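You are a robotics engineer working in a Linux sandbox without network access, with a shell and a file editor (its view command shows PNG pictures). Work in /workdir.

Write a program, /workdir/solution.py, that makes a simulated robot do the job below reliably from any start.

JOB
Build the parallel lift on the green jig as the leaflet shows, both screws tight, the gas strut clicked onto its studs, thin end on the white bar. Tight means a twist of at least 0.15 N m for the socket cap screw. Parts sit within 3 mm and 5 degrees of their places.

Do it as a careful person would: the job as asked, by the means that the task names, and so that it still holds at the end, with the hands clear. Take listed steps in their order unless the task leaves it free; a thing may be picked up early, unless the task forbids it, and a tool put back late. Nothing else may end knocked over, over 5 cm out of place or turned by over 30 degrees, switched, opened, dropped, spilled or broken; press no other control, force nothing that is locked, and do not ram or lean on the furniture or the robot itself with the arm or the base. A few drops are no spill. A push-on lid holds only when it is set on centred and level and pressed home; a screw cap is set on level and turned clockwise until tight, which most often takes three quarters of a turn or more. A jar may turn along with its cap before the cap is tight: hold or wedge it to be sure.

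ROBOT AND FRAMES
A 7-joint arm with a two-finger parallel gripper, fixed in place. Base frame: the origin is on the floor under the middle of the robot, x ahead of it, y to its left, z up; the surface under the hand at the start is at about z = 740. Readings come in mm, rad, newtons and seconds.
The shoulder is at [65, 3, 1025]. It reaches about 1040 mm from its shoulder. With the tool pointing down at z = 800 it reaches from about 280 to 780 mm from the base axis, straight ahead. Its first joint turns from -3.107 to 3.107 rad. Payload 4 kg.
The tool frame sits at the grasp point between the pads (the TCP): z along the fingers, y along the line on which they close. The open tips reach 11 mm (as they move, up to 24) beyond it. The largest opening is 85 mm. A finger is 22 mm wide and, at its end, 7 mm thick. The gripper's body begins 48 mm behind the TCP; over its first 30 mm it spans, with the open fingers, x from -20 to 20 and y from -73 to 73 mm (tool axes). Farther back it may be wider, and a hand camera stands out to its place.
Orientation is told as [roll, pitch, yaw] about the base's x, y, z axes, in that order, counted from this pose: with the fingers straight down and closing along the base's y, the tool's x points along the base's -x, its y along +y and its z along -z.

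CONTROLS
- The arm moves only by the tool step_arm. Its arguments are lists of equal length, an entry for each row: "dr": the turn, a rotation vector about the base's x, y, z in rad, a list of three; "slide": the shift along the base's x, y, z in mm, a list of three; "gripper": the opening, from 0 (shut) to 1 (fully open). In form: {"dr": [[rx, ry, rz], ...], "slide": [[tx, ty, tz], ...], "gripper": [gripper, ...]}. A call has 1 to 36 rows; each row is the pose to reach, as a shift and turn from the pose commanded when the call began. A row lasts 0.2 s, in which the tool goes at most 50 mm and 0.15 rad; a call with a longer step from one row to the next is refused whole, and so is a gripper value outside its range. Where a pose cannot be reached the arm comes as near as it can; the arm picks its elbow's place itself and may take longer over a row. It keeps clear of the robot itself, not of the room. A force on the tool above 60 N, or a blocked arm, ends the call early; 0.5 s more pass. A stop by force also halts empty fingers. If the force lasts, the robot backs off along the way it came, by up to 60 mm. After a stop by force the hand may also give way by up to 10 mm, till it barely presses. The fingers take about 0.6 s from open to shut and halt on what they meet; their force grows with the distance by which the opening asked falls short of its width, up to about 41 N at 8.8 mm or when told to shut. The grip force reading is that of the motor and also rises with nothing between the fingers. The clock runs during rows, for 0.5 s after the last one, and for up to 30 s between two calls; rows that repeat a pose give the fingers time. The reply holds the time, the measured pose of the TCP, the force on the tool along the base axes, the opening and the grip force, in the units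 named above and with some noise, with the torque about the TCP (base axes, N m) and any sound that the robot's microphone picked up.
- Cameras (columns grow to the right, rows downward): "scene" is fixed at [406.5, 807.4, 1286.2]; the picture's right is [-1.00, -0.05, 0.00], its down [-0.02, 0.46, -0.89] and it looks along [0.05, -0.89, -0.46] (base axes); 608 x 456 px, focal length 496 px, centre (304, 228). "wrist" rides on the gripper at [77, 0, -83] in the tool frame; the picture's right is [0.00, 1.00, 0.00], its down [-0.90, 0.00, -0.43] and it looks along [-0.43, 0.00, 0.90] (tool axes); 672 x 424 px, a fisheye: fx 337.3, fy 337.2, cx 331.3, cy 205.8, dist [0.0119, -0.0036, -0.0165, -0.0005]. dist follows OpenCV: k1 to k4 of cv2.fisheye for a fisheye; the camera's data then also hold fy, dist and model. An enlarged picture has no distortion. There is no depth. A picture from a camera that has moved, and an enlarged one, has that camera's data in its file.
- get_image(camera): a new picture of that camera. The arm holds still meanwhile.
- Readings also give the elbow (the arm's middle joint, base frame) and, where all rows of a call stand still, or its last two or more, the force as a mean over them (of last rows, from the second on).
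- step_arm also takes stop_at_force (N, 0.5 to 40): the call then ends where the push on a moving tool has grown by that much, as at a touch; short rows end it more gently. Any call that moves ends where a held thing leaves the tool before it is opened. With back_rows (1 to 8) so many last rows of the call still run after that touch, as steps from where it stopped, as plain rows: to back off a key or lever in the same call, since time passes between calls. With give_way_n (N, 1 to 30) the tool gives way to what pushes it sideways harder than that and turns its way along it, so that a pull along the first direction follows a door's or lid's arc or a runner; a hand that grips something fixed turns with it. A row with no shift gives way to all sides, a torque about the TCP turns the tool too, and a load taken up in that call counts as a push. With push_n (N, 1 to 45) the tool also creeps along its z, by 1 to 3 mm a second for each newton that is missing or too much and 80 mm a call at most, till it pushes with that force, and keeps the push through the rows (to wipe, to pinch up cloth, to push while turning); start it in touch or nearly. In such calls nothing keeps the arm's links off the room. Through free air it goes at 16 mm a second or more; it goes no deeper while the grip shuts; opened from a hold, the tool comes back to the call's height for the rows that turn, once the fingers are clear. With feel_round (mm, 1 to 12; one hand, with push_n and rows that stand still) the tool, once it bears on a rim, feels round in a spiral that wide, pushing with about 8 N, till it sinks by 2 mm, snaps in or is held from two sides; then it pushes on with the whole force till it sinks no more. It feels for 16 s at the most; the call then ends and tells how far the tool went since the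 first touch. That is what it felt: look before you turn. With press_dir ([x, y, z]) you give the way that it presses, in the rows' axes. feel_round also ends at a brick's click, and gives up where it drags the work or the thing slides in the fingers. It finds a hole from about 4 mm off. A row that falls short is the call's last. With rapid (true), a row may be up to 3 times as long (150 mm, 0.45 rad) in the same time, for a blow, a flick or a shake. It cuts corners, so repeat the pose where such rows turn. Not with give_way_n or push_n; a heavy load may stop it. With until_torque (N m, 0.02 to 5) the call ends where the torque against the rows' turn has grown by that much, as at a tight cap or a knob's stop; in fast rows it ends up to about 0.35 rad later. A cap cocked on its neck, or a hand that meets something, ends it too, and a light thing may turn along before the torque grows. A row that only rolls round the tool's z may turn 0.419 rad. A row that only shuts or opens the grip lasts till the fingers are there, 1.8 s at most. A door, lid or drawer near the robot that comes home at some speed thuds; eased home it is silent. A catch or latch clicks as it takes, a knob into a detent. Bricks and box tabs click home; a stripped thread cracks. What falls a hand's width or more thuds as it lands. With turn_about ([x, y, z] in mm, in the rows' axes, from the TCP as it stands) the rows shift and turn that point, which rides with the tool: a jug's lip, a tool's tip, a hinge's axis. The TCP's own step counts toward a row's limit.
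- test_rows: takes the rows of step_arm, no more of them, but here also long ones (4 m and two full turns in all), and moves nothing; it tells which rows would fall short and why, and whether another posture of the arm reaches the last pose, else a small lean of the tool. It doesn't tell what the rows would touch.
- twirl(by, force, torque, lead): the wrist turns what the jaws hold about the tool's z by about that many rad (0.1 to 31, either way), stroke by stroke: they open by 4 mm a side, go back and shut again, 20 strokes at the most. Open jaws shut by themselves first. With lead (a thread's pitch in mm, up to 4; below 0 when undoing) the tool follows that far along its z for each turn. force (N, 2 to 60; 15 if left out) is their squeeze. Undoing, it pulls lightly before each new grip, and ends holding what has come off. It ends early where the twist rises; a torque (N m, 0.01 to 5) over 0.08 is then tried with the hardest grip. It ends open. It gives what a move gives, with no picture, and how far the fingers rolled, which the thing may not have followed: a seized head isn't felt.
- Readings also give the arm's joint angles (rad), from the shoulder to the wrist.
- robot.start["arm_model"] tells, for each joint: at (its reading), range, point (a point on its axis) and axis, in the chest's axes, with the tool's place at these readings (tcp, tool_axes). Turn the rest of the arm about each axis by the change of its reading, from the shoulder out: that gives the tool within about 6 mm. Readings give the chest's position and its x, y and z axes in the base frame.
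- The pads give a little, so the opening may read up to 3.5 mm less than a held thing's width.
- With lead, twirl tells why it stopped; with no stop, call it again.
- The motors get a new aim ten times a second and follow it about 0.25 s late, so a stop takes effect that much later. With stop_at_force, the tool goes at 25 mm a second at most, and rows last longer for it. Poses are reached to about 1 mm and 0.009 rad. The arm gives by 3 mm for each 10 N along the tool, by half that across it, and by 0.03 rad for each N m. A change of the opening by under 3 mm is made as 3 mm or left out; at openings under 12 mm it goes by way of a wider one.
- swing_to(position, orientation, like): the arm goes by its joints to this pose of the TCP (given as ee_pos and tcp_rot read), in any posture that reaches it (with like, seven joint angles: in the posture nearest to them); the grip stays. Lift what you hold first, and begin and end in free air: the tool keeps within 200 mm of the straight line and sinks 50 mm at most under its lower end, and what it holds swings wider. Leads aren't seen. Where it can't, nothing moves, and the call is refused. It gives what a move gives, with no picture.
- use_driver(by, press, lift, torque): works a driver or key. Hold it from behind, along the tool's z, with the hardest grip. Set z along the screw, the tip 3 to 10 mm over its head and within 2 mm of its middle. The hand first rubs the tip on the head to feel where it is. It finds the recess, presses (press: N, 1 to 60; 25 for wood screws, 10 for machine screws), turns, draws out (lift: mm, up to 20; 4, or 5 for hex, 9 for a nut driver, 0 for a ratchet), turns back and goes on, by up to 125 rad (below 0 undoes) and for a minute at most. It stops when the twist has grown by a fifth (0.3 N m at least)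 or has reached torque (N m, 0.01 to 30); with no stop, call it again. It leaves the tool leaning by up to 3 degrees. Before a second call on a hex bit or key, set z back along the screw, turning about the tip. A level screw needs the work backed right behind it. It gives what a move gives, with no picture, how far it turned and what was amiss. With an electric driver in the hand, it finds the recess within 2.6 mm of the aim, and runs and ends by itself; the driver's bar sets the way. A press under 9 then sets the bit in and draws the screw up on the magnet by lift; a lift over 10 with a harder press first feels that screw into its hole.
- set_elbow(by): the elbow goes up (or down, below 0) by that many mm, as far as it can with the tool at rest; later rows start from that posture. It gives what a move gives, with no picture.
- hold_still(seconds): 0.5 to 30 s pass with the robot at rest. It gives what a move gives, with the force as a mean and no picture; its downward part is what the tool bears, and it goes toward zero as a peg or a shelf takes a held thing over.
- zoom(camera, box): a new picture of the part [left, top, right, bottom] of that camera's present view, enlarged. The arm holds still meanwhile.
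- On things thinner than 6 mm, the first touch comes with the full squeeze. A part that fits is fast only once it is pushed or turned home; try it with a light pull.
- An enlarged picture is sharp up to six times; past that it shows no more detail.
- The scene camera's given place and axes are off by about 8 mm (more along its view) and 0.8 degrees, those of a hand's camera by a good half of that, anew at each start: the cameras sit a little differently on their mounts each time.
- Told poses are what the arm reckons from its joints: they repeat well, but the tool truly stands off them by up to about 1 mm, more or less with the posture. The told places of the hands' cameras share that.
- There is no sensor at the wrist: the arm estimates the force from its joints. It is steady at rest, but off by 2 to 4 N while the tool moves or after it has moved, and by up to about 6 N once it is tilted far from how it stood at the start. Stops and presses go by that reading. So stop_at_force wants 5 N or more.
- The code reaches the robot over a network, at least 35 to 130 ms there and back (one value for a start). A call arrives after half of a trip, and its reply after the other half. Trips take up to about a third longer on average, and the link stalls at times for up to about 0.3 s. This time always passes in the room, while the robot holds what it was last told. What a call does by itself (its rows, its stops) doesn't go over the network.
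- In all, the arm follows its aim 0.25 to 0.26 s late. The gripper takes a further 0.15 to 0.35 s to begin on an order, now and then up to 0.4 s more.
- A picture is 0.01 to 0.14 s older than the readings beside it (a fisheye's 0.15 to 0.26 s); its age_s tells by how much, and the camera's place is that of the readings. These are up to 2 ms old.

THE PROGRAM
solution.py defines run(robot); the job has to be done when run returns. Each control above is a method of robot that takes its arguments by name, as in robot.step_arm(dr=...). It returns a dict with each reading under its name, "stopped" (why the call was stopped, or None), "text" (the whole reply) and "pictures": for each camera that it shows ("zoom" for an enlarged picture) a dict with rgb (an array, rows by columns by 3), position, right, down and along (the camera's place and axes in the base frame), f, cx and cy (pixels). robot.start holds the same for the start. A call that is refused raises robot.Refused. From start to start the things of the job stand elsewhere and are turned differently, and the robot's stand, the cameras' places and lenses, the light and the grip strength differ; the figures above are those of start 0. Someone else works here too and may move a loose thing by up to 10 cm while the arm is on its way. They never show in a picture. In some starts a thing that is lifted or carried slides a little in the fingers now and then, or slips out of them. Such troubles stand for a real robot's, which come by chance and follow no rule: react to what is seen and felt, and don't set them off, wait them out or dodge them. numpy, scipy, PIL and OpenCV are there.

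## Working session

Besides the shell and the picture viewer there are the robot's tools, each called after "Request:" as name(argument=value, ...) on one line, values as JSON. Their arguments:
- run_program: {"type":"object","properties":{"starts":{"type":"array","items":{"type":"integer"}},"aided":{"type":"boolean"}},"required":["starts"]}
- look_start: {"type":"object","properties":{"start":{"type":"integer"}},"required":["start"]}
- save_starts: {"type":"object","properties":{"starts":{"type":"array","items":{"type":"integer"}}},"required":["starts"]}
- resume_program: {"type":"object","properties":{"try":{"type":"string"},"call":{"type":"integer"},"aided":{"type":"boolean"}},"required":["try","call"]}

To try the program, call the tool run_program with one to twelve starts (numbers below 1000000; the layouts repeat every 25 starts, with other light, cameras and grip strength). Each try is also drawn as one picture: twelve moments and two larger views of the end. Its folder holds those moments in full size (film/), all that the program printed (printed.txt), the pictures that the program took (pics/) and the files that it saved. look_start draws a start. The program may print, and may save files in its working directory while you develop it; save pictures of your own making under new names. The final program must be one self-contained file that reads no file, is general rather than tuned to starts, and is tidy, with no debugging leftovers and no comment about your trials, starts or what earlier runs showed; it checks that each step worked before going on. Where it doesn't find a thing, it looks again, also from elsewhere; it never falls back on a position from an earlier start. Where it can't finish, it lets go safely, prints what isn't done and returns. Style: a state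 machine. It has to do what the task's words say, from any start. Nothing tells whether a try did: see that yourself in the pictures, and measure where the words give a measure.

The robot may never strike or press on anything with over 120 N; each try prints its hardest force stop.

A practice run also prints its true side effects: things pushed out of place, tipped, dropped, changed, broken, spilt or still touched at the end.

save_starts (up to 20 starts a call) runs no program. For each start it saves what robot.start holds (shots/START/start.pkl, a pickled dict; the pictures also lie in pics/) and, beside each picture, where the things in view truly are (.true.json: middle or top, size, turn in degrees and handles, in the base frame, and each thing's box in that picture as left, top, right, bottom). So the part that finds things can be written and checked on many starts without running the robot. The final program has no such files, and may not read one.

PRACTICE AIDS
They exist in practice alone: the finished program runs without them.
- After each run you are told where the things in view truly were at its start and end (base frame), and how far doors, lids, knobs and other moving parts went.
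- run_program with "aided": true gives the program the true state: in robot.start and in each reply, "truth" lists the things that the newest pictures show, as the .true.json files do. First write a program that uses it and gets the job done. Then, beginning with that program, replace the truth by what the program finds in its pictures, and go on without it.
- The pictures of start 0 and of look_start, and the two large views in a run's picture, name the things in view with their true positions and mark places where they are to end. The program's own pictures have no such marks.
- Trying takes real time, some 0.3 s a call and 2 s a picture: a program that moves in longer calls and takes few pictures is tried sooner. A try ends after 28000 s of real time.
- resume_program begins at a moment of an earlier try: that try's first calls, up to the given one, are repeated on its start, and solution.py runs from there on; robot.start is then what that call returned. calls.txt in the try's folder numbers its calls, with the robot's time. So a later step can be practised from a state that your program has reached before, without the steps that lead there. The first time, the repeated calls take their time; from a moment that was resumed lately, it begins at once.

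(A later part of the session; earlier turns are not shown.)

```bash
cd /workdir; cat src/a_geometry.py src/b_shapes.py
```

```text
"""Builds the parallel lift on the green jig, as the leaflet shows it.

Lengths are in mm, angles in rad, forces in N; poses are 4 x 4 matrices in the base frame.
"""
import functools
import itertools

import cv2
import numpy as np
from scipy import ndimage
from scipy.optimize import least_squares
from scipy.spatial.transform import Rotation

# ---------------------------------------------------------------------------------------
# Geometry
# ---------------------------------------------------------------------------------------

EX, EY, EZ = np.eye(3)
TOOL_DOWN = np.diag([-1.0, 1.0, -1.0])


class Trouble(Exception):
    """A step did not work; it may be tried again."""


def wrap(angle):
    return (angle + np.pi) % (2 * np.pi) - np.pi


def unit(v):
    return v / np.maximum(np.linalg.norm(v, axis=-1, keepdims=True), 1e-12)


def rot(vector):
    return cv2.Rodrigues(np.asarray(vector, float))[0]


def rotvec(matrix):
    return Rotation.from_matrix(matrix).as_rotvec()


def level(angle):
    return np.array([np.cos(angle), np.sin(angle), 0.0])


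def bearing(v):
    return np.arctan2(v[1], v[0])


def pose(place=(0, 0, 0), axes=None):
    result = np.eye(4)
    result[:3, 3] = place
    if axes is not None:
        result[:3, :3] = axes
    return result


def flat_pose(x, y, z, yaw=0.0):
    return pose((x, y, z), rot(EZ * yaw))


def inverse(t):
    return pose(-t[:3, :3].T @ t[:3, 3], t[:3, :3].T)


def apply(t, points):
    return np.asarray(points, float) @ t[:3, :3].T + t[:3, 3]


def shifted(t, by):
    return pose(t[:3, 3] + by, t[:3, :3])


def raised(t, by):
    return shifted(t, EZ * by)


def tool_axes(heading, pitch=0.0, roll=0.0):
    """The camera's side faces the heading; with pitch > 0 the fingers point that way too."""
    return rot(EZ * heading) @ rot(EX * roll) @ rot(-EY * pitch) @ np.diag([1.0, -1.0, -1.0])


def heading_and_lean(axes):
    """Splits tool axes into a heading and a lean, the latter as a level rotation vector."""
    hinge = np.cross(-EZ, axes[:, 2])
    lean = unit(hinge) * np.arctan2(np.linalg.norm(hinge), -axes[2, 2])
    return bearing(rot(-lean) @ axes[:, 0]), lean


def rounded_box(length, width, radius, spacing=1.0):
    """The outline of a box with round corners, anticlockwise, in even steps."""
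    corners = []
    for k, (sx, sy) in enumerate(((1, 1), (-1, 1), (-1, -1), (1, -1))):
        arc = (k + np.linspace(0, 1, 13)) * np.pi / 2
        corners.append(np.c_[sx * (length / 2 - radius) + radius * np.cos(arc),
                             sy * (width / 2 - radius) + radius * np.sin(arc)])
    loop = np.vstack(corners + [corners[0][:1]])
    run = np.r_[0, np.cumsum(np.linalg.norm(np.diff(loop, axis=0), axis=1) + 1e-9)]
    at = np.linspace(0, run[-1], max(12, int(run[-1] / spacing)), endpoint=False)
    return np.c_[np.interp(at, run, loop[:, 0]), np.interp(at, run, loop[:, 1])]


def box_corners(xs, ys, zs):
    return np.array(list(itertools.product(xs, ys, zs)), float)




def segment(start, end, spacing):
    return np.linspace(start, end, int(np.linalg.norm(np.subtract(end, start)) / spacing) + 2)


def angle_between(a, b):
    """The angle by which two poses are turned against each other."""
    return np.arccos(np.clip((np.trace(a[:3, :3].T @ b[:3, :3]) - 1) / 2, -1, 1))


# ---------------------------------------------------------------------------------------
# Shapes: one description serves for seeing things and for keeping clear of them
# ---------------------------------------------------------------------------------------

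class Block:
    """A prism with round corners along the z of its frame."""

    def __init__(self, colour, length, width, low, high, radius=0.5, frame=np.eye(4)):
        self.colour, self.radius = colour, radius
        self.frame = frame @ pose((0, 0, (low + high) / 2))
        self.half = np.array([length, width, high - low]) / 2
        self.spacing = np.clip(max(length, width, high - low) / 60, 0.7, 8.0)
        self.rim = np.pad(rounded_box(length, width, radius, self.spacing), ((0, 0), (0, 1)))
        ends = EZ * self.half[2]
        self.corners = apply(self.frame, np.vstack([self.rim + ends, self.rim - ends]))
        self.shell = apply(self.frame, np.vstack([self.rim[::3] + z for z in segment(-ends, ends, 12)]))
        self.to_local = inverse(self.frame)

    def distance(self, points):
        """Signed distance of points, given in the shape's frame, from the surface."""
        q = np.abs(apply(self.to_local, points)) - self.half
        x, y = q[..., 0] + self.radius, q[..., 1] + self.radius
        side = (np.hypot(np.maximum(x, 0), np.maximum(y, 0))
                + np.minimum(np.maximum(x, y), 0) - self.radius)
        return (np.hypot(np.maximum(side, 0), np.maximum(q[..., 2], 0))
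                + np.minimum(np.maximum(side, q[..., 2]), 0))

    def silhouette(self, eye):
        """Points of the outline as seen from the eye, each with the outline's direction."""
        eye = apply(self.to_local, eye)
        along = unit(np.roll(self.rim, -1, 0) - np.roll(self.rim, 1, 0))
        facing = np.sum(np.cross(along, EZ) * (eye - self.rim), axis=1) > 0
        points, tangents = [], []
        for end in (1, -1):
            end_seen = end * eye[2] > self.half[2]
            edge = facing != end_seen
            points.append(self.rim[edge] + EZ * end * self.half[2])
            tangents.append(along[edge] * (end if end_seen else -end))
        heights = np.arange(self.spacing / 2 - self.half[2], self.half[2], self.spacing)
        for k in np.flatnonzero(facing != np.roll(facing, -1)):
            points.append((self.rim[k] + self.rim[(k + 1) % len(facing)]) / 2
                          + np.outer(heights, EZ))
            tangents.append(np.tile(EZ if facing[k] else -EZ, (len(heights), 1)))
        return apply(self.frame, np.vstack(points)), np.vstack(tangents) @ self.frame[:3, :3].T


def peg(colour, diameter, low, high, x=0.0, y=0.0):
    return Block(colour, diameter, diameter, low, high, diameter / 2, pose((x, y, 0)))


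def rod(colour, diameter, start, end, z):
    return Block(colour, diameter, diameter, start, end, diameter / 2,
                 pose((0, 0, z), rot(EY * np.pi / 2)))


class Ring:
    """A circle on a face that looks along the shape's z; the rim of a hole, unless solid."""

    def __init__(self, x, y, z, radius, solid=False):
        self.centre, self.solid = np.array([x, y, z], float), solid
        angles = np.linspace(0, 2 * np.pi, 40, endpoint=False)
        outward = np.c_[np.cos(angles), np.sin(angles), np.zeros(40)]
        self.points, self.tangents = self.centre + radius * outward, np.cross(EZ, outward)


class Shape:
    """A kind of thing, with the poses in which it can rest on a level surface.

    Its yaw has to be sought only within plus or minus spin.
    """

    def __init__(self, name, blocks, rings=(), rests=(np.eye(4),), spin=np.pi, round_about_z=False):
        self.name, self.blocks, self.rings, self.rests = name, blocks, rings, rests
        self.spin, self.round_about_z = spin, round_about_z
        self.corners = np.vstack([b.corners for b in blocks] + [r.points for r in rings])
        self.centre = (self.corners.min(axis=0) + self.corners.max(axis=0)) / 2
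        self.half = np.ptp(self.corners, axis=0) / 2
        self.radius = np.linalg.norm(self.corners - self.centre, axis=1).max()

    def yaws(self, rest):
        if self.round_about_z and abs(rest[2, 2]) > 0.9:
            return np.zeros(1)
        count = int(min(2 * self.radius, 100) * self.spin / np.pi)
        return np.linspace(-self.spin, self.spin, count, endpoint=False)


class Thing:
    """A shape at a pose."""

    def __init__(self, shape, at, score=1.0):
        self.shape, self.pose, self.score = shape, at, score
        self.sharpness = self.share = 0.0

    @property
    def centre(self):
        return apply(self.pose, self.shape.centre)

    @property
    def corners(self):
        return apply(self.pose, self.shape.corners)

    @property
    def shell(self):
        return apply(self.pose, np.vstack([block.shell for block in self.shape.blocks]))

    @property
    def upright(self):
        return self.pose[2, 2] > 0.9

    def distance(self, points):
        local = apply(inverse(self.pose), points)
        return np.min([block.distance(local) for block in self.shape.blocks], axis=0)

    def gap(self, points, radii, most):
        """The least gap between the thing and some balls, if it is under most."""
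        outside = np.abs(apply(inverse(self.pose), points) - self.shape.centre) - self.shape.half
        near = outside.max(axis=1) - radii < most
        return min(most, (self.distance(points[near]) - radii[near]).min()) if near.any() else most


def lying(radius, height, droop):
    """A round part on its side: it rests on its rim at a height, and its foot points along x."""
    axes = rot(-EY * (np.pi / 2 - droop))
    return pose(EZ * radius * np.cos(droop) - axes @ (EZ * height), axes)


TABLE_HEIGHT = 740.0
JIG_TOP, LINK_TOP, POST_TOP, BALL_TOP = 8.0, 20.0, 45.9, 59.2
LINKS = np.array([[38.0, 124.3], [-38.0, -124.3]])
HOLE_OFFSET = np.array([45.0, 0.0])
DOWEL_HOLES = np.array([link + side * HOLE_OFFSET for link in LINKS for side in (1, -1)])
BALL_POST = np.array([23.5, 82.0])
BAR_HOLE, BAR_STUD, STRUT_SOCKET = 130.0, 76.3, 77.0

JIG = Shape("jig", [Block("green", 222, 317, 0, JIG_TOP, 10)]
            + [Block("black", 128, 42, JIG_TOP, LINK_TOP, 14, pose((*at, 0))) for at in LINKS]
            + [Block("black", 22, 46, JIG_TOP, 14, 5, pose((*(BALL_POST + [0, 10]), 0))),
               peg(None, 13, 14, 47, *BALL_POST), peg(None, 10, 47, BALL_TOP, *BALL_POST)]
            + [peg(None, 18.2, LINK_TOP, POST_TOP, *at) for at in LINKS]
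            + [peg("black", 12, JIG_TOP, 12, *(side * np.array(at)))
               for at in ((96.5, 59.3), (96.5, -144.3)) for side in (1, -1)],
            [Ring(*at, LINK_TOP - 0.5, 5.1) for at in DOWEL_HOLES]
            + [Ring(*at, POST_TOP - 0.3, 4.0) for at in LINKS])
DOWEL = Shape("dowel", [peg("steel", 10, 1, 49)],
              [Ring(0, 0, 50, 3.9, solid=True), Ring(0, 0, 49, 5, solid=True)],
              (np.eye(4), lying(5, 25, 0)), round_about_z=True)
BUSH = Shape("bush", [peg("brass", 16, 0, 20), peg("brass", 22.8, 20, 25)],
             [Ring(0, 0, 24.7, 5.2)], (np.eye(4), lying(11.4, 20, 0.168)), round_about_z=True)
SCREW = Shape("screw", [peg("steel", 7.6, 0.5, 20), peg("steel", 12.9, 20, 27.7)], (),
              (lying(6.5, 20, 0.15),), round_about_z=True)
BAR_RINGS = [Ring(side * BAR_HOLE, 0, 19.5, 8.2) for side in (1, -1)]
PLAIN_BAR = Shape("plain bar", [Block("grey", 288, 28, 0, 20, 14)], BAR_RINGS, spin=np.pi / 2)
WHITE_BAR = Shape("white bar", [Block("white", 288, 28, 0, 20, 14),
                                peg(None, 10, 20, 39.2, BAR_STUD)], BAR_RINGS)
PLATE = Shape("plate", [Block("black", 128, 42, 0, 8, 14)],
              [Ring(45, 0, 7.7, 5.2), Ring(-45, 0, 7.7, 5.2), Ring(0, 0, 7.7, 4.4)],
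              spin=np.pi / 2)
STRUT = Shape("strut", [peg("black", 17.6, 0.5, 15.3, side * STRUT_SOCKET) for side in (1, -1)]
              + [rod("steel", 16, -68, 12.5, 8.5), rod("steel", 5.5, 12.5, 68, 8.5)])
DOWEL_BOARD = Shape("dowel board", [Block("blue", 200, 110, 0, 14, 9)], spin=np.pi / 2)
PLATE_REST = Shape("plate rest", [Block("blue", 190, 100, 0, 4, 9)]
                   + [Block(None, 8, 96, 4, 16, 1, pose((x, 0, 0))) for x in (30, -30)],
                   spin=np.pi / 2)
KEY_BOARD = Shape("key board", [Block("blue", 200, 70, 0, 24, 9)], spin=np.pi / 2)
KEY = Shape("key", [Block("orange", 90, 16, 90, 106, 6), peg(None, 7, 4, 90)], spin=np.pi / 2)
LEAFLET_SLOPE = pose(axes=rot(-EY * 1.10)) @ pose((148.5, 0, 0))
LEAFLET = Shape("leaflet", [Block("white", 297, 420, -2, 0, frame=LEAFLET_SLOPE),
                            Block("bulk", 290, 414, -25, -2, frame=LEAFLET_SLOPE),
                            Block("bulk", 170, 420, 0, 2, frame=pose((108, 0, 0)))],
                spin=0.8)
```

```bash
cd /workdir; cat src/c_hand.py
```

```text
# ---------------------------------------------------------------------------------------
# The arm and its hand
# ---------------------------------------------------------------------------------------

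UPPER_ARM, FOREARM, WRIST_TO_TCP = 420.8, 314.3, 309.5
JOINT_GIVE = np.array([0.5e-6] * 4 + [2e-6] * 3)
FULL_OPENING = 85.0
CAMERA_MOUNT = pose((77, 0, -83), np.array([[0, -0.903, -0.43], [1, 0, 0], [0, -0.43, 0.903]]))


def tip_reach(opening):
    """How far the finger tips stand beyond the TCP."""
    return float(np.interp(opening, [0, 10, 20, 30, 40, 50, 60, 85],
                           [24.1, 24.4, 24.2, 23.7, 22.7, 21.1, 18.9, 11.1]))


def finger_parts(opening):
    """The corners of convex pieces that make up the fingers, in the tool's frame."""
    tip, inner = tip_reach(opening), opening / 2
    knuckle = np.interp(opening, [0, 85], [62, 69]), np.interp(opening, [0, 85], [-63, -84])
    pieces = (([(inner, tip), (inner + 7.5, tip), (inner + 14.5, tip - 37), (inner, tip - 38)], 11),
              ([(inner + 2, tip - 38), (inner + 15, tip - 37), (inner + 32, tip - 47), knuckle,
                (30, -85)], 13.5),
              ([(inner + 1, tip - 41), (inner + 14, tip - 41), (20, -80), (7, -80)], 20))
    return [np.array([(x, side * y, z) for y, z in outline for x in (-half, half)])
            for outline, half in pieces for side in (1, -1)]


@functools.lru_cache(maxsize=None)
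def gripper_balls(opening):
    """Centres and radii of balls that cover the fingers, the hand, its camera and the wrist."""
    skin = []
    for part, spacing in zip(finger_parts(opening), (4, 4, 8, 8, 9, 9)):
        front, back = part[::2], part[1::2]
        rim = np.vstack([segment(a, b, spacing)[:-1] for a, b in zip(front, np.roll(front, 1, 0))])
        skin += [rim + shift for shift in segment(np.zeros(3), back[0] - front[0], spacing)]
    bulk = ([(x, y, -64, 17) for x in (-6, 6) for y in (-18, 0, 18)]
            + [(0, 0, -z, 46) for z in (108, 135)] + [(0, 0, -z, 54) for z in range(170, 380, 35)]
            + [(x, y, z, 19) for x in (70, 94) for y in (-9, 9) for z in (-88, -110)]
            + [(-48, 0, z, 19) for z in (-90, -115)] + [(55, y, -160, 36) for y in (-22, 22)])
    balls = np.vstack([np.pad(np.vstack(skin), ((0, 0), (0, 1))), bulk])
    return balls[:, :3], balls[:, 3]


def fisheye_pixels(camera, lens, points):
    """Where points lie in the wrist camera's whole picture."""
    p = apply(inverse(camera), points)
    off_axis = np.arctan2(np.linalg.norm(p[:, :2], axis=1), p[:, 2])
    return [lens["cx"], lens["cy"]] + lens["f"] * off_axis[:, None] * unit(p[:, :2])


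class Hand:
    """Moves the tool and keeps its latest readings."""

    def __init__(self, robot):
        self.robot = robot
        self.model = robot.start["arm_model"]
        self.chest = np.array(robot.start["chest position"], float)
        first_joint = self.model["point"][0]
        self.shoulder = self.chest + [first_joint[0], first_joint[1], 0.0]
        self.asked_opening = FULL_OPENING
        self.sounds = []
        self.note(robot.start)

    def note(self, reply):
        self.reply = reply
        axes = Rotation.from_euler("xyz", reply["tcp_rot"]).as_matrix() @ TOOL_DOWN
        self.pose = pose(reply["ee_pos"], axes)
        self.force = np.array(reply["wrist_force"], float)
        self.joints = np.array(reply["joint angles"], float)
        self.opening = reply["width"]
        if reply.get("heard"):
            self.sounds.append(str(reply["heard"]))
        return reply

    @property
    def place(self):
        return self.pose[:3, 3]

    def azimuth(self, place):
        return bearing(place - self.shoulder)

    def posture(self, tool):
        """Joint angles for a pose with the elbow upright, and the reach that is left."""
        d = tool[:3, 3] - WRIST_TO_TCP * tool[:3, 2] - self.shoulder
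        span = np.linalg.norm(d)
        cosine = (span ** 2 - UPPER_ARM ** 2 - FOREARM ** 2) / (2 * UPPER_ARM * FOREARM)
        elbow = np.arccos(np.clip(cosine, -1, 1))
        lift = np.arctan2(np.hypot(d[0], d[1]), d[2]) - np.arctan2(
            FOREARM * np.sin(elbow), UPPER_ARM + FOREARM * np.cos(elbow))
        m = (rot(EZ * bearing(d)) @ rot(EY * (lift + elbow))).T @ tool[:3, :3] * [-1, -1, 1]
        wrist = [-np.arctan2(m[1, 2], m[0, 2]), np.arccos(np.clip(m[2, 2], -1, 1)),
                 -np.arctan2(m[2, 1], -m[2, 0])]
        if abs(wrist[0]) > 2.0:
            wrist = [wrap(wrist[0] + np.pi), -wrist[1], wrap(wrist[2] + np.pi)]
        return np.array([bearing(d), lift, 0.0, elbow, *wrist]), UPPER_ARM + FOREARM - span

    def strain(self, tool):
        """How awkward a pose is for the arm: 0 at ease, infinite out of reach."""
        q, spare = self.posture(tool)
        if spare < 2.5 or q[3] > 2.48 or abs(q[5]) > 1.95 or abs(q[6]) > 2.85 or q[1] < -0.1:
            return np.inf
        return (max(0, 1 - spare / 35) ** 2 * 2 + max(0, 0.45 - q[5]) * 2
                + max(0, abs(q[6]) - 2.2) * 1.5 + max(0, q[3] - 2.15) * 4
                + max(0, 0.1 - q[1]) * 5 + 0.12 * abs(q[6]))

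    def balls(self, tool, opening):
        """Balls that cover the hand and the forearm at a pose."""
        centres, radii = gripper_balls(round(opening))
        q = self.posture(tool)[0]
        elbow = self.shoulder + UPPER_ARM * (level(q[0]) * np.sin(q[1]) + EZ * np.cos(q[1]))
        forearm = np.linspace(apply(tool, -EZ * WRIST_TO_TCP), elbow, 8)
        return np.vstack([apply(tool, centres), forearm]), np.r_[radii, [60] * 8]

    def compliance(self):
        """How far the TCP gives for each newton on it, as a 3 x 3 matrix."""
        moved, points, axes = np.eye(4), [], []
        for at, point, axis, angle in zip(self.model["at"], self.model["point"],
                                          self.model["axis"], self.joints):
            points.append(apply(moved, point))
            axes.append(moved[:3, :3] @ axis)
            turn = rot(np.array(axis) * (angle - at))
            moved = moved @ pose(point - turn @ point, turn)
        jacobian = np.cross(axes, apply(moved, self.model["tcp"]) - np.array(points)).T
        along = self.pose[:3, 2]
        return jacobian * JOINT_GIVE @ jacobian.T + 0.15 * (np.eye(3) + np.outer(along, along))

    def rows(self, slides, turns=None, **options):
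        turns = np.zeros((len(slides), 3)) if turns is None else turns
        return self.note(self.robot.step_arm(
            dr=np.asarray(turns, float).tolist(), slide=np.asarray(slides, float).tolist(),
            gripper=[float(self.asked_opening / FULL_OPENING)] * len(slides), **options))

    def polar(self, tool):
        """A pose as radius, azimuth, height, twist and lean, the last two from the arm's plane."""
        azimuth = self.azimuth(tool[:3, 3])
        heading, lean = heading_and_lean(rot(-EZ * azimuth) @ tool[:3, :3])
        wrist = self.joints[6] if tool is self.pose else self.posture(tool)[0][6]
        return np.array([np.linalg.norm((tool[:3, 3] - self.shoulder)[:2]), azimuth, tool[2, 3],
                         wrist + wrap(heading - wrist), lean[0], lean[1]])

    def way(self, start, end, stride=45.0):
        """Poses from start to end round the shoulder, a row's step apart."""
        first = self.polar(start)
        change = self.polar(end) - first
        length = np.linalg.norm(change[:3] * [1, first[0] + max(change[0], 0), 1])
        turn = abs(change[1] + change[3]) + np.linalg.norm(change[4:]) + abs(change[1]) / 2
        count = int(max(length / stride, turn / 0.135)) + 1
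        poses = []
        for radius, azimuth, height, twist, *lean in first + np.outer(np.arange(1, count + 1) / count, change):
            poses.append(pose(self.shoulder * [1, 1, 0] + radius * level(azimuth) + EZ * height,
                              rot(EZ * azimuth) @ rot([*lean, 0]) @ tool_axes(twist)))
        return poses

    def route(self, *stations, stride=45.0):
        return [step for start, end in zip((self.pose,) + stations, stations)
                for step in self.way(start, end, stride)]

    def follow(self, poses, **options):
        """Runs through poses; tells whether it did so without a stop."""
        for first in range(0, len(poses), 35):
            chunk = poses[first:first + 35]
            chunk = chunk + chunk[-1:]
            turns = [rotvec(t[:3, :3] @ self.pose[:3, :3].T) for t in chunk]
            if self.rows([t[:3, 3] - self.place for t in chunk], turns, **options)["stopped"]:
                return False
            if not self.is_at(chunk[-1], 4.0):
                return False
        return True

    def is_at(self, tool, within):
        return (np.linalg.norm(tool[:3, 3] - self.place) < within
                and angle_between(tool, self.pose) < within / 100)

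    def go(self, *stations, stride=45.0):
        """Moves through free air by way of the given poses."""
        if not self.follow(self.route(*stations, stride=stride)):
            raise Trouble("the arm did not get where it was sent (%s)" % self.reply["stopped"])

    def feel(self, tool, force=7.0):
        """Moves slowly to a pose; tells whether it got there without touching anything."""
        return self.follow(self.way(self.pose, tool, 4.0), stop_at_force=force)

    def settle(self, tool, within=0.45, tries=4):
        """Works off the small error that is left after a move."""
        for _ in range(tries):
            error = tool[:3, 3] - self.place
            if np.hypot(error[0], error[1]) < within and abs(error[2]) < 2 * within:
                break
            self.rows([0.6 * error])

    def lift(self, by):
        count = int(abs(by) / 20) + 1
        self.rows([EZ * by * (k + 1) / count for k in range(count)])

    def grip(self, opening):
        self.asked_opening = opening
        self.rows(np.zeros((2, 3)))

    def raise_elbow(self):
        if abs(self.joints[2]) > 0.3:
            self.note(self.robot.set_elbow(by=200))

    def swing(self, tool):
        """Goes by the joints to a pose, into the posture with the elbow upright."""
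        angles = Rotation.from_matrix(tool[:3, :3] @ TOOL_DOWN).as_euler("xyz")
        self.note(self.robot.swing_to(position=tool[:3, 3].tolist(), orientation=angles.tolist(),
                                      like=self.posture(tool)[0].tolist()))

    def press(self, xy, floor, limit, step=2.5, until=None):
        """Pushes straight down over xy till the TCP is at the floor or the force at its limit.

        The arm's give would take the tool aside, so the aim is set off against it.
        Returns the force reached; the push is taken off again.
        """
        give = self.compliance()[:, 2]
        rest, aim, force = self.force[2], self.place.copy(), 0.0
        for _ in range(60):
            sag = max(0.0, self.place[2] - aim[2])
            sag += step / 2 if sag > 1.5 else 0.0
            drop = min(step, max(0.8, self.place[2] - floor + 0.4))
            new = np.r_[xy - give[:2] / give[2] * sag, aim[2] - drop]
            stopped = self.rows([new - aim])["stopped"]
            aim = self.place.copy() if stopped else new
            force = self.force[2] - rest
            if stopped or force > limit or self.place[2] < floor or (until and until(force)):
                break
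        self.pressed_to = self.place[2]
        self.rows([np.r_[xy, self.place[2]] - aim])
        return force
```

```bash
cd /workdir; cat src/d_vision.py
```

```text
# ---------------------------------------------------------------------------------------
# Seeing
# ---------------------------------------------------------------------------------------

# Each colour as ranges of (lightness, warmth, greenness), counted from the table's own.
COLOURS = {"table": ((-9, 9), (-0.16, 0.2), (-0.09, 0.09)),
           "brass": ((-9, 9), (0.22, 9), (0.07, 9)),
           "orange": ((-9, 9), (0.55, 9), (-9, 0.1)),
           "blue": ((-9, 9), (-9, -0.8), (-9, 9)),
           "green": ((-0.9, 9), (-0.8, -0.2), (0.07, 9)),
           "steel": ((-9, 9), (-0.8, -0.16), (-9, 0.06)),
           "white": ((0.15, 9), (-0.8, -0.16), (-9, 0.06)),
           "grey": ((-0.6, 0.2), (-0.8, -0.16), (-9, 0.07)),
           "black": ((-9, -0.6), (-0.8, 0.1), (-9, 0.09))}
SHADED = {"white": "steel", "grey": "steel"}
COLOUR_BLUR = (0.16, 0.1, 0.04)
EDGE_WEIGHTS = np.array([1.0, 1.5, 2.0])
SIGHT_STEPS = np.array([1, 2.5, 5, 8, 12, 17, 23, 30, 38, 48, 60, 75, 90, 110])[:, None, None]


def colour_features(rgb):
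    r, g, b = cv2.split(np.log(cv2.GaussianBlur(rgb.astype(np.float32), (0, 0), 0.7) + 6))
    return cv2.merge([(r + g + b) / 3, r - b, g - (r + b) / 2])


def table_colour(pictures):
    """The table is the warmest of the large surfaces in view."""
    pixels = np.vstack([colour_features(p["rgb"])[::6, ::6].reshape(-1, 3) for p in pictures])
    counts, bins = np.histogram(pixels[:, 1], np.arange(-0.5, 1.5, 0.02))
    counts = ndimage.gaussian_filter1d(counts.astype(float), 1.5)
    peaks = (counts == ndimage.maximum_filter1d(counts, 9)) & (counts > 0.15 * counts.max())
    warmth = bins[np.flatnonzero(peaks)[-1]] + 0.01
    return np.median(pixels[np.abs(pixels[:, 1] - warmth) < 0.06], axis=0)


class View:
    """An enlarged picture of the wrist camera."""

    def __init__(self, picture, tool, opening, table, correction=np.eye(4)):
        self.told = pose(picture["position"],
                         np.c_[picture["right"], picture["down"], picture["along"]])
        self.camera = self.told @ correction
        self.f = picture["f"]
        self.middle = np.array([picture["cx"], picture["cy"]]) - 0.5
        self.features = colour_features(picture["rgb"]) - np.float32(table)
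        self.size = np.array(self.features.shape[1::-1])
        self.tool, self.maps = tool, {}
        self.clear = 1 - self.cover([apply(tool, part) for part in finger_parts(opening)], 1.5)

    @property
    def eye(self):
        return self.camera[:3, 3]

    def project(self, points):
        p = apply(inverse(self.camera), points)
        return self.middle + self.f * p[..., :2] / np.maximum(p[..., 2:], 1.0)

    def scale(self, points):
        """Pixels to the millimetre at these points."""
        return self.f / np.maximum(apply(inverse(self.camera), points)[..., 2], 1.0)

    def cover(self, clouds, margin):
        """A mask of the convex hulls of point clouds, grown by a margin in mm."""
        mask = np.zeros(self.size[::-1], np.uint8)
        for cloud in clouds:
            cloud = cloud[self.scale(cloud) < self.f / 20]
            if len(cloud) > 2:
                hull = cv2.convexHull(np.int32(np.clip(self.project(cloud), -9000, 9000)))
                cv2.fillConvexPoly(mask, hull, 1)
                grown = int(2 * margin * np.median(self.scale(cloud))) + 1
                cv2.polylines(mask, [hull], True, 1, min(grown, 200))
        return mask.astype(np.float32)

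    def colour(self, name):
        """How well each pixel suits a colour, from 0 to 1."""
        if name not in self.maps:
            suits = np.ones(self.size[::-1], np.float32)
            for x, (low, high), blur in zip(cv2.split(self.features), COLOURS[name], COLOUR_BLUR):
                suits *= np.clip(np.minimum(x - low, high - x) / (2 * blur) + 0.5, 0, 1)
            self.maps[name] = suits
        return self.maps[name]

    def shows(self, points, border=4):
        uv = self.project(points).reshape(-1, 2)
        inside = np.all((uv > border) & (uv < self.size - 1 - border), axis=1)
        return inside & (sample(self.clear, uv[:, None])[:, 0] > 0.99)

    def flatten(self, image, corner, size, step, height):
        """The image as it falls on a level plane, with columns along x and rows along y."""
        intrinsic = np.array([[self.f, 0, self.middle[0]], [0, self.f, self.middle[1]], [0, 0, 1]])
        plane = self.camera[:3, :3].T @ np.c_[EX * step, EY * step, np.r_[corner, height] - self.eye]
        blur = 0.4 * step * self.f / abs(self.eye[2] - height)
        flat = cv2.warpPerspective(cv2.GaussianBlur(image, (0, 0), blur), intrinsic @ plane,
                                   tuple(size), flags=cv2.INTER_LINEAR | cv2.WARP_INVERSE_MAP)
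        columns, rows = np.ogrid[:size[0], :size[1]]
        return flat * (plane[2, 0] * columns + plane[2, 1] * rows + plane[2, 2] > 0).T


def sample(image, uv):
    uv = np.float32(uv)
    return cv2.remap(image, uv[..., 0], uv[..., 1], cv2.INTER_LINEAR,
                     borderMode=cv2.BORDER_REPLICATE)


class Outline:
    """The edges of a thing that a view should show."""

    def __init__(self, thing, view, others=()):
        eye = apply(inverse(thing.pose), view.eye)
        pieces = [(*block.silhouette(eye), SHADED.get(block.colour, block.colour or ""))
                  for block in thing.shape.blocks if block.colour != "bulk"]
        pieces += [(ring.points, ring.tangents, "" if ring.solid else "hole")
                   for ring in thing.shape.rings if eye[2] > ring.centre[2]]
        points = apply(thing.pose, np.vstack([piece[0] for piece in pieces]))
        tangents = np.vstack([piece[1] for piece in pieces]) @ thing.pose[:3, :3].T
        colours = np.concatenate([[piece[2]] * len(piece[0]) for piece in pieces])
        sight = points + SIGHT_STEPS * unit(view.eye - points)
        exposed = np.ones(len(points), bool)
        if thing.shape.blocks:
            exposed = thing.distance(sight).min(axis=0) > -0.8
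        seen = exposed & view.shows(points)
        for other in others:
            if (other is not thing and np.linalg.norm(other.centre - thing.centre)
                    < other.shape.radius + thing.shape.radius + 60):
                seen &= other.distance(sight).min(axis=0) > -0.5
        self.view, self.share = view, seen.sum() / max(exposed.sum(), 1)
        self.points, self.colours = points[seen], colours[seen]
        self.uv, self.scale = view.project(self.points), view.scale(self.points)
        run = unit(view.project(self.points + 0.1 * tangents[seen]) - self.uv)
        self.outward = np.c_[-run[:, 1], run[:, 0]]

    def across(self, offsets):
        """Pixels at offsets in mm from each edge point, outward."""
        return self.uv[:, None] + np.multiply.outer(self.scale, offsets)[..., None] * self.outward[:, None]

    def own_colour(self, offsets):
        result = np.zeros((len(self.points), len(offsets)))
        for name in set(self.colours) & set(COLOURS):
            of = self.colours == name
            result[of] = sample(self.view.colour(name), self.across(offsets)[of])
        return result

    def strength(self, offsets, blur):
        """How much the picture looks like this edge at each offset, from 0 to 1."""
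        sigma = max(blur, 0.9 / self.scale.mean()) / (offsets[1] - offsets[0])

        def step(profile):
            return ndimage.gaussian_filter1d(profile, sigma, axis=1, order=1) * sigma * 2.5

        change = step(sample(self.view.features, self.across(offsets)))
        size = np.linalg.norm(change * EDGE_WEIGHTS, axis=2)
        hole = self.colours == "hole"
        size[hole] *= np.where(change[hole, :, 0] > 0, 1.0, 0.3)
        coloured = np.isin(self.colours, list(COLOURS))[:, None]
        return (np.where(coloured, 0.5, 1.0) * size / (size + 0.3)
                + 0.5 * np.clip(-step(self.own_colour(offsets)), 0, 1))

    def response(self, centre, freedom):
        """How far each edge point moves outward for a step along each freedom."""
        moves = freedom[:, None, 3:] + np.cross(freedom[:, None, :3], self.points - centre)
        shift = (self.view.project(self.points + 0.1 * moves) - self.uv) / 0.1
        return (np.sum(shift * self.outward, axis=2) / self.scale).T


def freedoms(thing, shifts=(EX, EY), turns=(EZ,)):
    """Ways in which a thing may be off, each scaled to move it by about a millimetre."""
    if thing.shape.round_about_z:
        turns = [axis for axis in turns if abs(unit(axis) @ thing.pose[:3, 2]) < 0.9]
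    return np.array([np.r_[0, 0, 0, shift] for shift in shifts]
                    + [np.r_[axis / thing.shape.radius, 0, 0, 0] for axis in turns])


def nudged(thing, twist):
    turn = rot(twist[:3])
    return pose(thing.centre + twist[3:] - turn @ thing.centre, turn) @ thing.pose


def fit(thing, views, reach, freedom=None, others=()):
    """Moves a thing by up to about reach till its edges lie on those in the views."""
    thing = Thing(thing.shape, thing.pose, 0.0)
    freedom = freedoms(thing) if freedom is None else freedom
    dice = np.random.default_rng(0)
    for span in [s for s in (reach, reach / 2.5, reach / 6) if s > 0.9] + [0.8, 0.5]:
        outlines = [o for o in (Outline(thing, v, others) for v in views) if len(o.points) > 5]
        if not outlines:
            return thing
        offsets = np.linspace(-2 * span - 0.6, 2 * span + 0.6, 101)
        strength = np.vstack([o.strength(offsets, span / 7) for o in outlines])
        response = np.vstack([o.response(thing.centre, freedom) for o in outlines])
        rows, best = np.arange(len(strength))[:, None], np.zeros(len(freedom))
        for spread, count in ((1.0, 1200), (0.35, 300), (0.12, 200), (0.04, 100), (0.015, 100)):
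            trials = best + dice.uniform(-1, 1, (count, len(best))) * span * spread
            trials[0] = best
            at = np.clip((response @ trials.T - offsets[0]) / (offsets[1] - offsets[0]), 0, 99.99)
            index = at.astype(int)
            value = strength[rows, index] + (at - index) * np.diff(strength)[rows, index]
            merit = value.mean(axis=0) - 0.004 * np.sum((trials / span) ** 2, axis=1)
            best = trials[merit.argmax()]
        thing.pose = nudged(thing, best @ freedom)
    thing.sharpness = merit.max()
    thing.score, thing.share = agreement(thing, views, others)
    return thing


def agreement(thing, views, others=()):
    """How well the colours on both sides of a thing's outline suit it, and how much is seen."""
    votes, share = [np.zeros(8)], 0.0
    for view in views:
        outline = Outline(thing, view, others)
        coloured = np.isin(outline.colours, list(COLOURS))
        if coloured.any():
            depth = max(1.0, 1.8 / outline.scale.mean(), thing.shape.radius / 60)
            sides = outline.own_colour(depth * np.array([-1.6, -1.0, 1.0, 1.6]))[coloured]
            votes.append(np.clip(sides[:, :2].max(axis=1) - sides[:, 2:].min(axis=1), 0, 1))
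        share = max(share, outline.share)
    return np.concatenate(votes).mean(), share


def chart(views, colour, corner, size, step, height, known=()):
    """A level map of a colour from all views: 1 where it is, -1 where not, 0 where unseen."""
    total, weight = np.zeros((2, size[1], size[0]), np.float32)
    x, y = np.meshgrid(*(c + step * np.arange(n, dtype=np.float32) for c, n in zip(corner, size)))
    for view in views:
        hiding = [np.c_[c[:, :2], np.maximum(c[:, 2], height)] for thing in known
                  for c in (apply(thing.pose, b.corners) for b in thing.shape.blocks)
                  if c[:, 2].max() > height - 2]
        clear = view.clear * (1 - view.cover(hiding, 1.0))
        steep = 1 / (1 + ((x - view.eye[0]) ** 2 + (y - view.eye[1]) ** 2)
                     / (view.eye[2] - height) ** 2) ** 3
        total += steep * view.flatten(clear * (2 * view.colour(colour) - 1), corner, size, step, height)
        weight += steep * view.flatten(clear, corner, size, step, height)
    return total / (weight + 0.02)


def stencils(shape, at, step, height):
    """For each colour of a shape, weights that reward it inside and punish it around."""
    half = int((shape.radius + 12) / step) + 2
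    centre = apply(at, shape.centre)
    names = sorted({b.colour for b in shape.blocks} & set(COLOURS))
    painted = np.zeros((2 * half + 1,) * 2, np.uint8)
    for block in shape.blocks:
        corners = apply(at, block.corners)
        corners = corners[corners[:, 2] < height + 45]
        if block.colour in names:
            hull = cv2.convexHull(np.int32(((corners - centre)[:, :2] / step + half) * 16))
            cv2.fillConvexPoly(painted, hull, 1 + names.index(block.colour), shift=4)
    result = {}
    for k, name in enumerate(names):
        inside = painted == k + 1
        gap = ndimage.distance_transform_edt(painted == 0 if name == "steel" else ~inside)
        around = (gap > 0) & (ndimage.distance_transform_edt(~inside) <= 4)
        result[name] = np.float32(inside / inside.sum() - around / around.sum()) / 2 / len(names)
    return result


def table_outline(views, jig):
    """The convex outline of the table on which the jig stands, as far as it is seen."""
    corner, size, step = np.array([100, -1000]), (300, 500), 4
    bare = chart(views, "table", corner, size, step, TABLE_HEIGHT) > 0.3
    bare = ndimage.binary_opening(bare, iterations=1)
    under_jig = np.zeros(bare.shape, np.uint8)
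    cv2.fillConvexPoly(under_jig, cv2.convexHull(np.int32((jig.corners[:, :2] - corner) / step)), 1)
    patches, _ = ndimage.label(bare | ndimage.binary_dilation(under_jig, iterations=6))
    rows, columns = np.nonzero(bare & (patches == patches[under_jig > 0][0]))
    return cv2.convexHull(np.float32(corner + step * np.c_[columns, rows]))[:, 0]


def candidates(shape, rest, floor, views, centre, extent, count, known, table=None):
    """The best matches for a shape in one resting pose, on a map round a centre."""
    base = raised(rest, floor)
    tops = [apply(base, b.corners)[:, 2] for b in shape.blocks if b.colour]
    height = max(tops[0].max() - 3, floor + 4) if shape is not LEAFLET else floor + 4
    step = np.clip(shape.radius / 22, 1.2, 4.0)
    corner = np.asarray(centre[:2]) - extent
    size = np.int32(2 * np.asarray(extent) / step * np.ones(2))
    charts, best, best_yaw = {}, np.full(size[::-1], -1.0, np.float32), np.zeros(size[::-1])
    on_table = np.full(size[::-1], table is None, np.float32)
    if table is not None:
        cv2.fillConvexPoly(on_table, np.int32(np.round((table - corner) / step)), 1)
    for yaw in shape.yaws(rest):
        score = 0
        for name, weights in stencils(shape, flat_pose(0, 0, 0, yaw) @ base, step, height).items():
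            if name not in charts:
                charts[name] = np.minimum(chart(views, name, corner, size, step, height, known),
                                          2 * on_table - 1)
            score = score + cv2.filter2D(charts[name], -1, weights, borderType=cv2.BORDER_CONSTANT)
        best_yaw[score > best] = yaw
        best = np.maximum(best, score)
    peaks = np.argwhere((best == ndimage.maximum_filter(best, 9)) & (best > 0.2))
    found = []
    for row, column in sorted(peaks, key=lambda p: -best[p[0], p[1]])[:count]:
        thing = Thing(shape, flat_pose(0, 0, 0, best_yaw[row, column]) @ base, best[row, column])
        thing.pose = shifted(thing.pose, np.r_[corner + step * np.array([column, row])
                                               - thing.centre[:2], 0])
        found.append(thing)
    return found


def reversed_thing(thing):
    return Thing(thing.shape, nudged(thing, np.r_[EZ * np.pi, 0, 0, 0]))


def best_views(thing, views, count=2):
    """The views that show most of a thing, and most steeply."""
    def merit(view):
        return view.shows(thing.corners).mean() * (1 + unit(view.eye - thing.centre)[2])
    return [view for view in sorted(views, key=merit, reverse=True)[:count] if merit(view) > 0.3]


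def mark_at(ring, at, views, reach, others):
    """Where the middle of a ring of a thing at a known pose really lies, or None."""
    mark = Thing(Shape("mark", [], [ring]), at)
    mark = fit(mark, views, reach, freedoms(mark, turns=()), others)
    return mark.centre if mark.share > 0.6 and mark.sharpness > 0.3 else None


def sight_jig(jig, view):
    """The pixels at which a view shows the jig's holes."""
    jig = fit(jig, [view], 22, freedoms(jig, turns=()))
    jig = fit(jig, [view], 10, freedoms(jig, (EX, EY, EZ)))
    marks = [(ring, mark_at(ring, jig.pose, [view], 1.5, [jig])) for ring in JIG.rings]
    return [(view, ring.centre, view.project(at)) for ring, at in marks
            if at is not None and jig.score > 0.5]


def calibrate(jig, sightings, height_doubt):
    """Finds how the camera really sits on its mount, and the jig's exact pose with it."""
    views = list({id(s[0]): s[0] for s in sightings}.values())

    def unpack(x):
        return pose(x[:3], rot(x[3:6] / 1000)), nudged(jig, np.r_[0, 0, x[6] / 1000, x[7:10]])

    def misfit(x):
        correction, at = unpack(x)
        errors = [x[:3] / 6, x[3:6] / 10, [x[9] / height_doubt], x[10:] / 0.4]
        for view, point, pixel in sightings:
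            slip = x[10:].reshape(-1, 3)[views.index(view)]
            p = apply(inverse(view.told @ correction), apply(at, point) + slip)
            errors.append((p[:2] - (pixel - view.middle) / view.f * p[2]) / 0.15)
        return np.concatenate(errors)

    result = least_squares(misfit, np.zeros(10 + 3 * len(views)), loss="soft_l1", f_scale=2.0)
    return (*unpack(result.x), 0.15 * np.median(np.abs(result.fun[-2 * len(sightings):])))


def refine(thing, views, reach, others):
    """Fits a rough match, whichever way round suits best."""
    views = best_views(thing, views, 3)
    trials = [thing]
    if thing.shape.spin == np.pi and len(thing.shape.yaws(thing.pose)) > 1:
        trials.append(reversed_thing(thing))
    if thing.shape is LEAFLET:
        trials = [Thing(LEAFLET, thing.pose @ pose(EY * aside)) for aside in range(-120, 121, 40)]
    return max((fit(trial, views, reach, None, others) for trial in trials),
               key=lambda t: t.sharpness * len(t.shape.blocks) + t.score)


def overlaps(thing, other):
    return (np.mean(other.distance(thing.corners * 0.6 + thing.centre * 0.4) < 0) > 0.25
            and not (other.shape is DOWEL_BOARD and thing.upright))


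def find(shape, views, centre, extent, floors, known, count, table):
    """Up to count things of a shape round a centre that are not among the known ones."""
    rough = [thing for rest in shape.rests for floor in floors
             for thing in candidates(shape, rest, floor, views, centre, extent, count + 3, known, table)]
    fitted = [refine(thing, views, 4 + shape.radius / 14, known) for thing in rough]
    for thing, match in zip(fitted, rough):
        thing.match = match.score
    found = []
    for thing in sorted(fitted, key=lambda t: -t.score - t.sharpness - t.match):
        if thing.score > 0.3 and not any(overlaps(thing, other) for other in found + known):
            found.append(thing)
    return found
```

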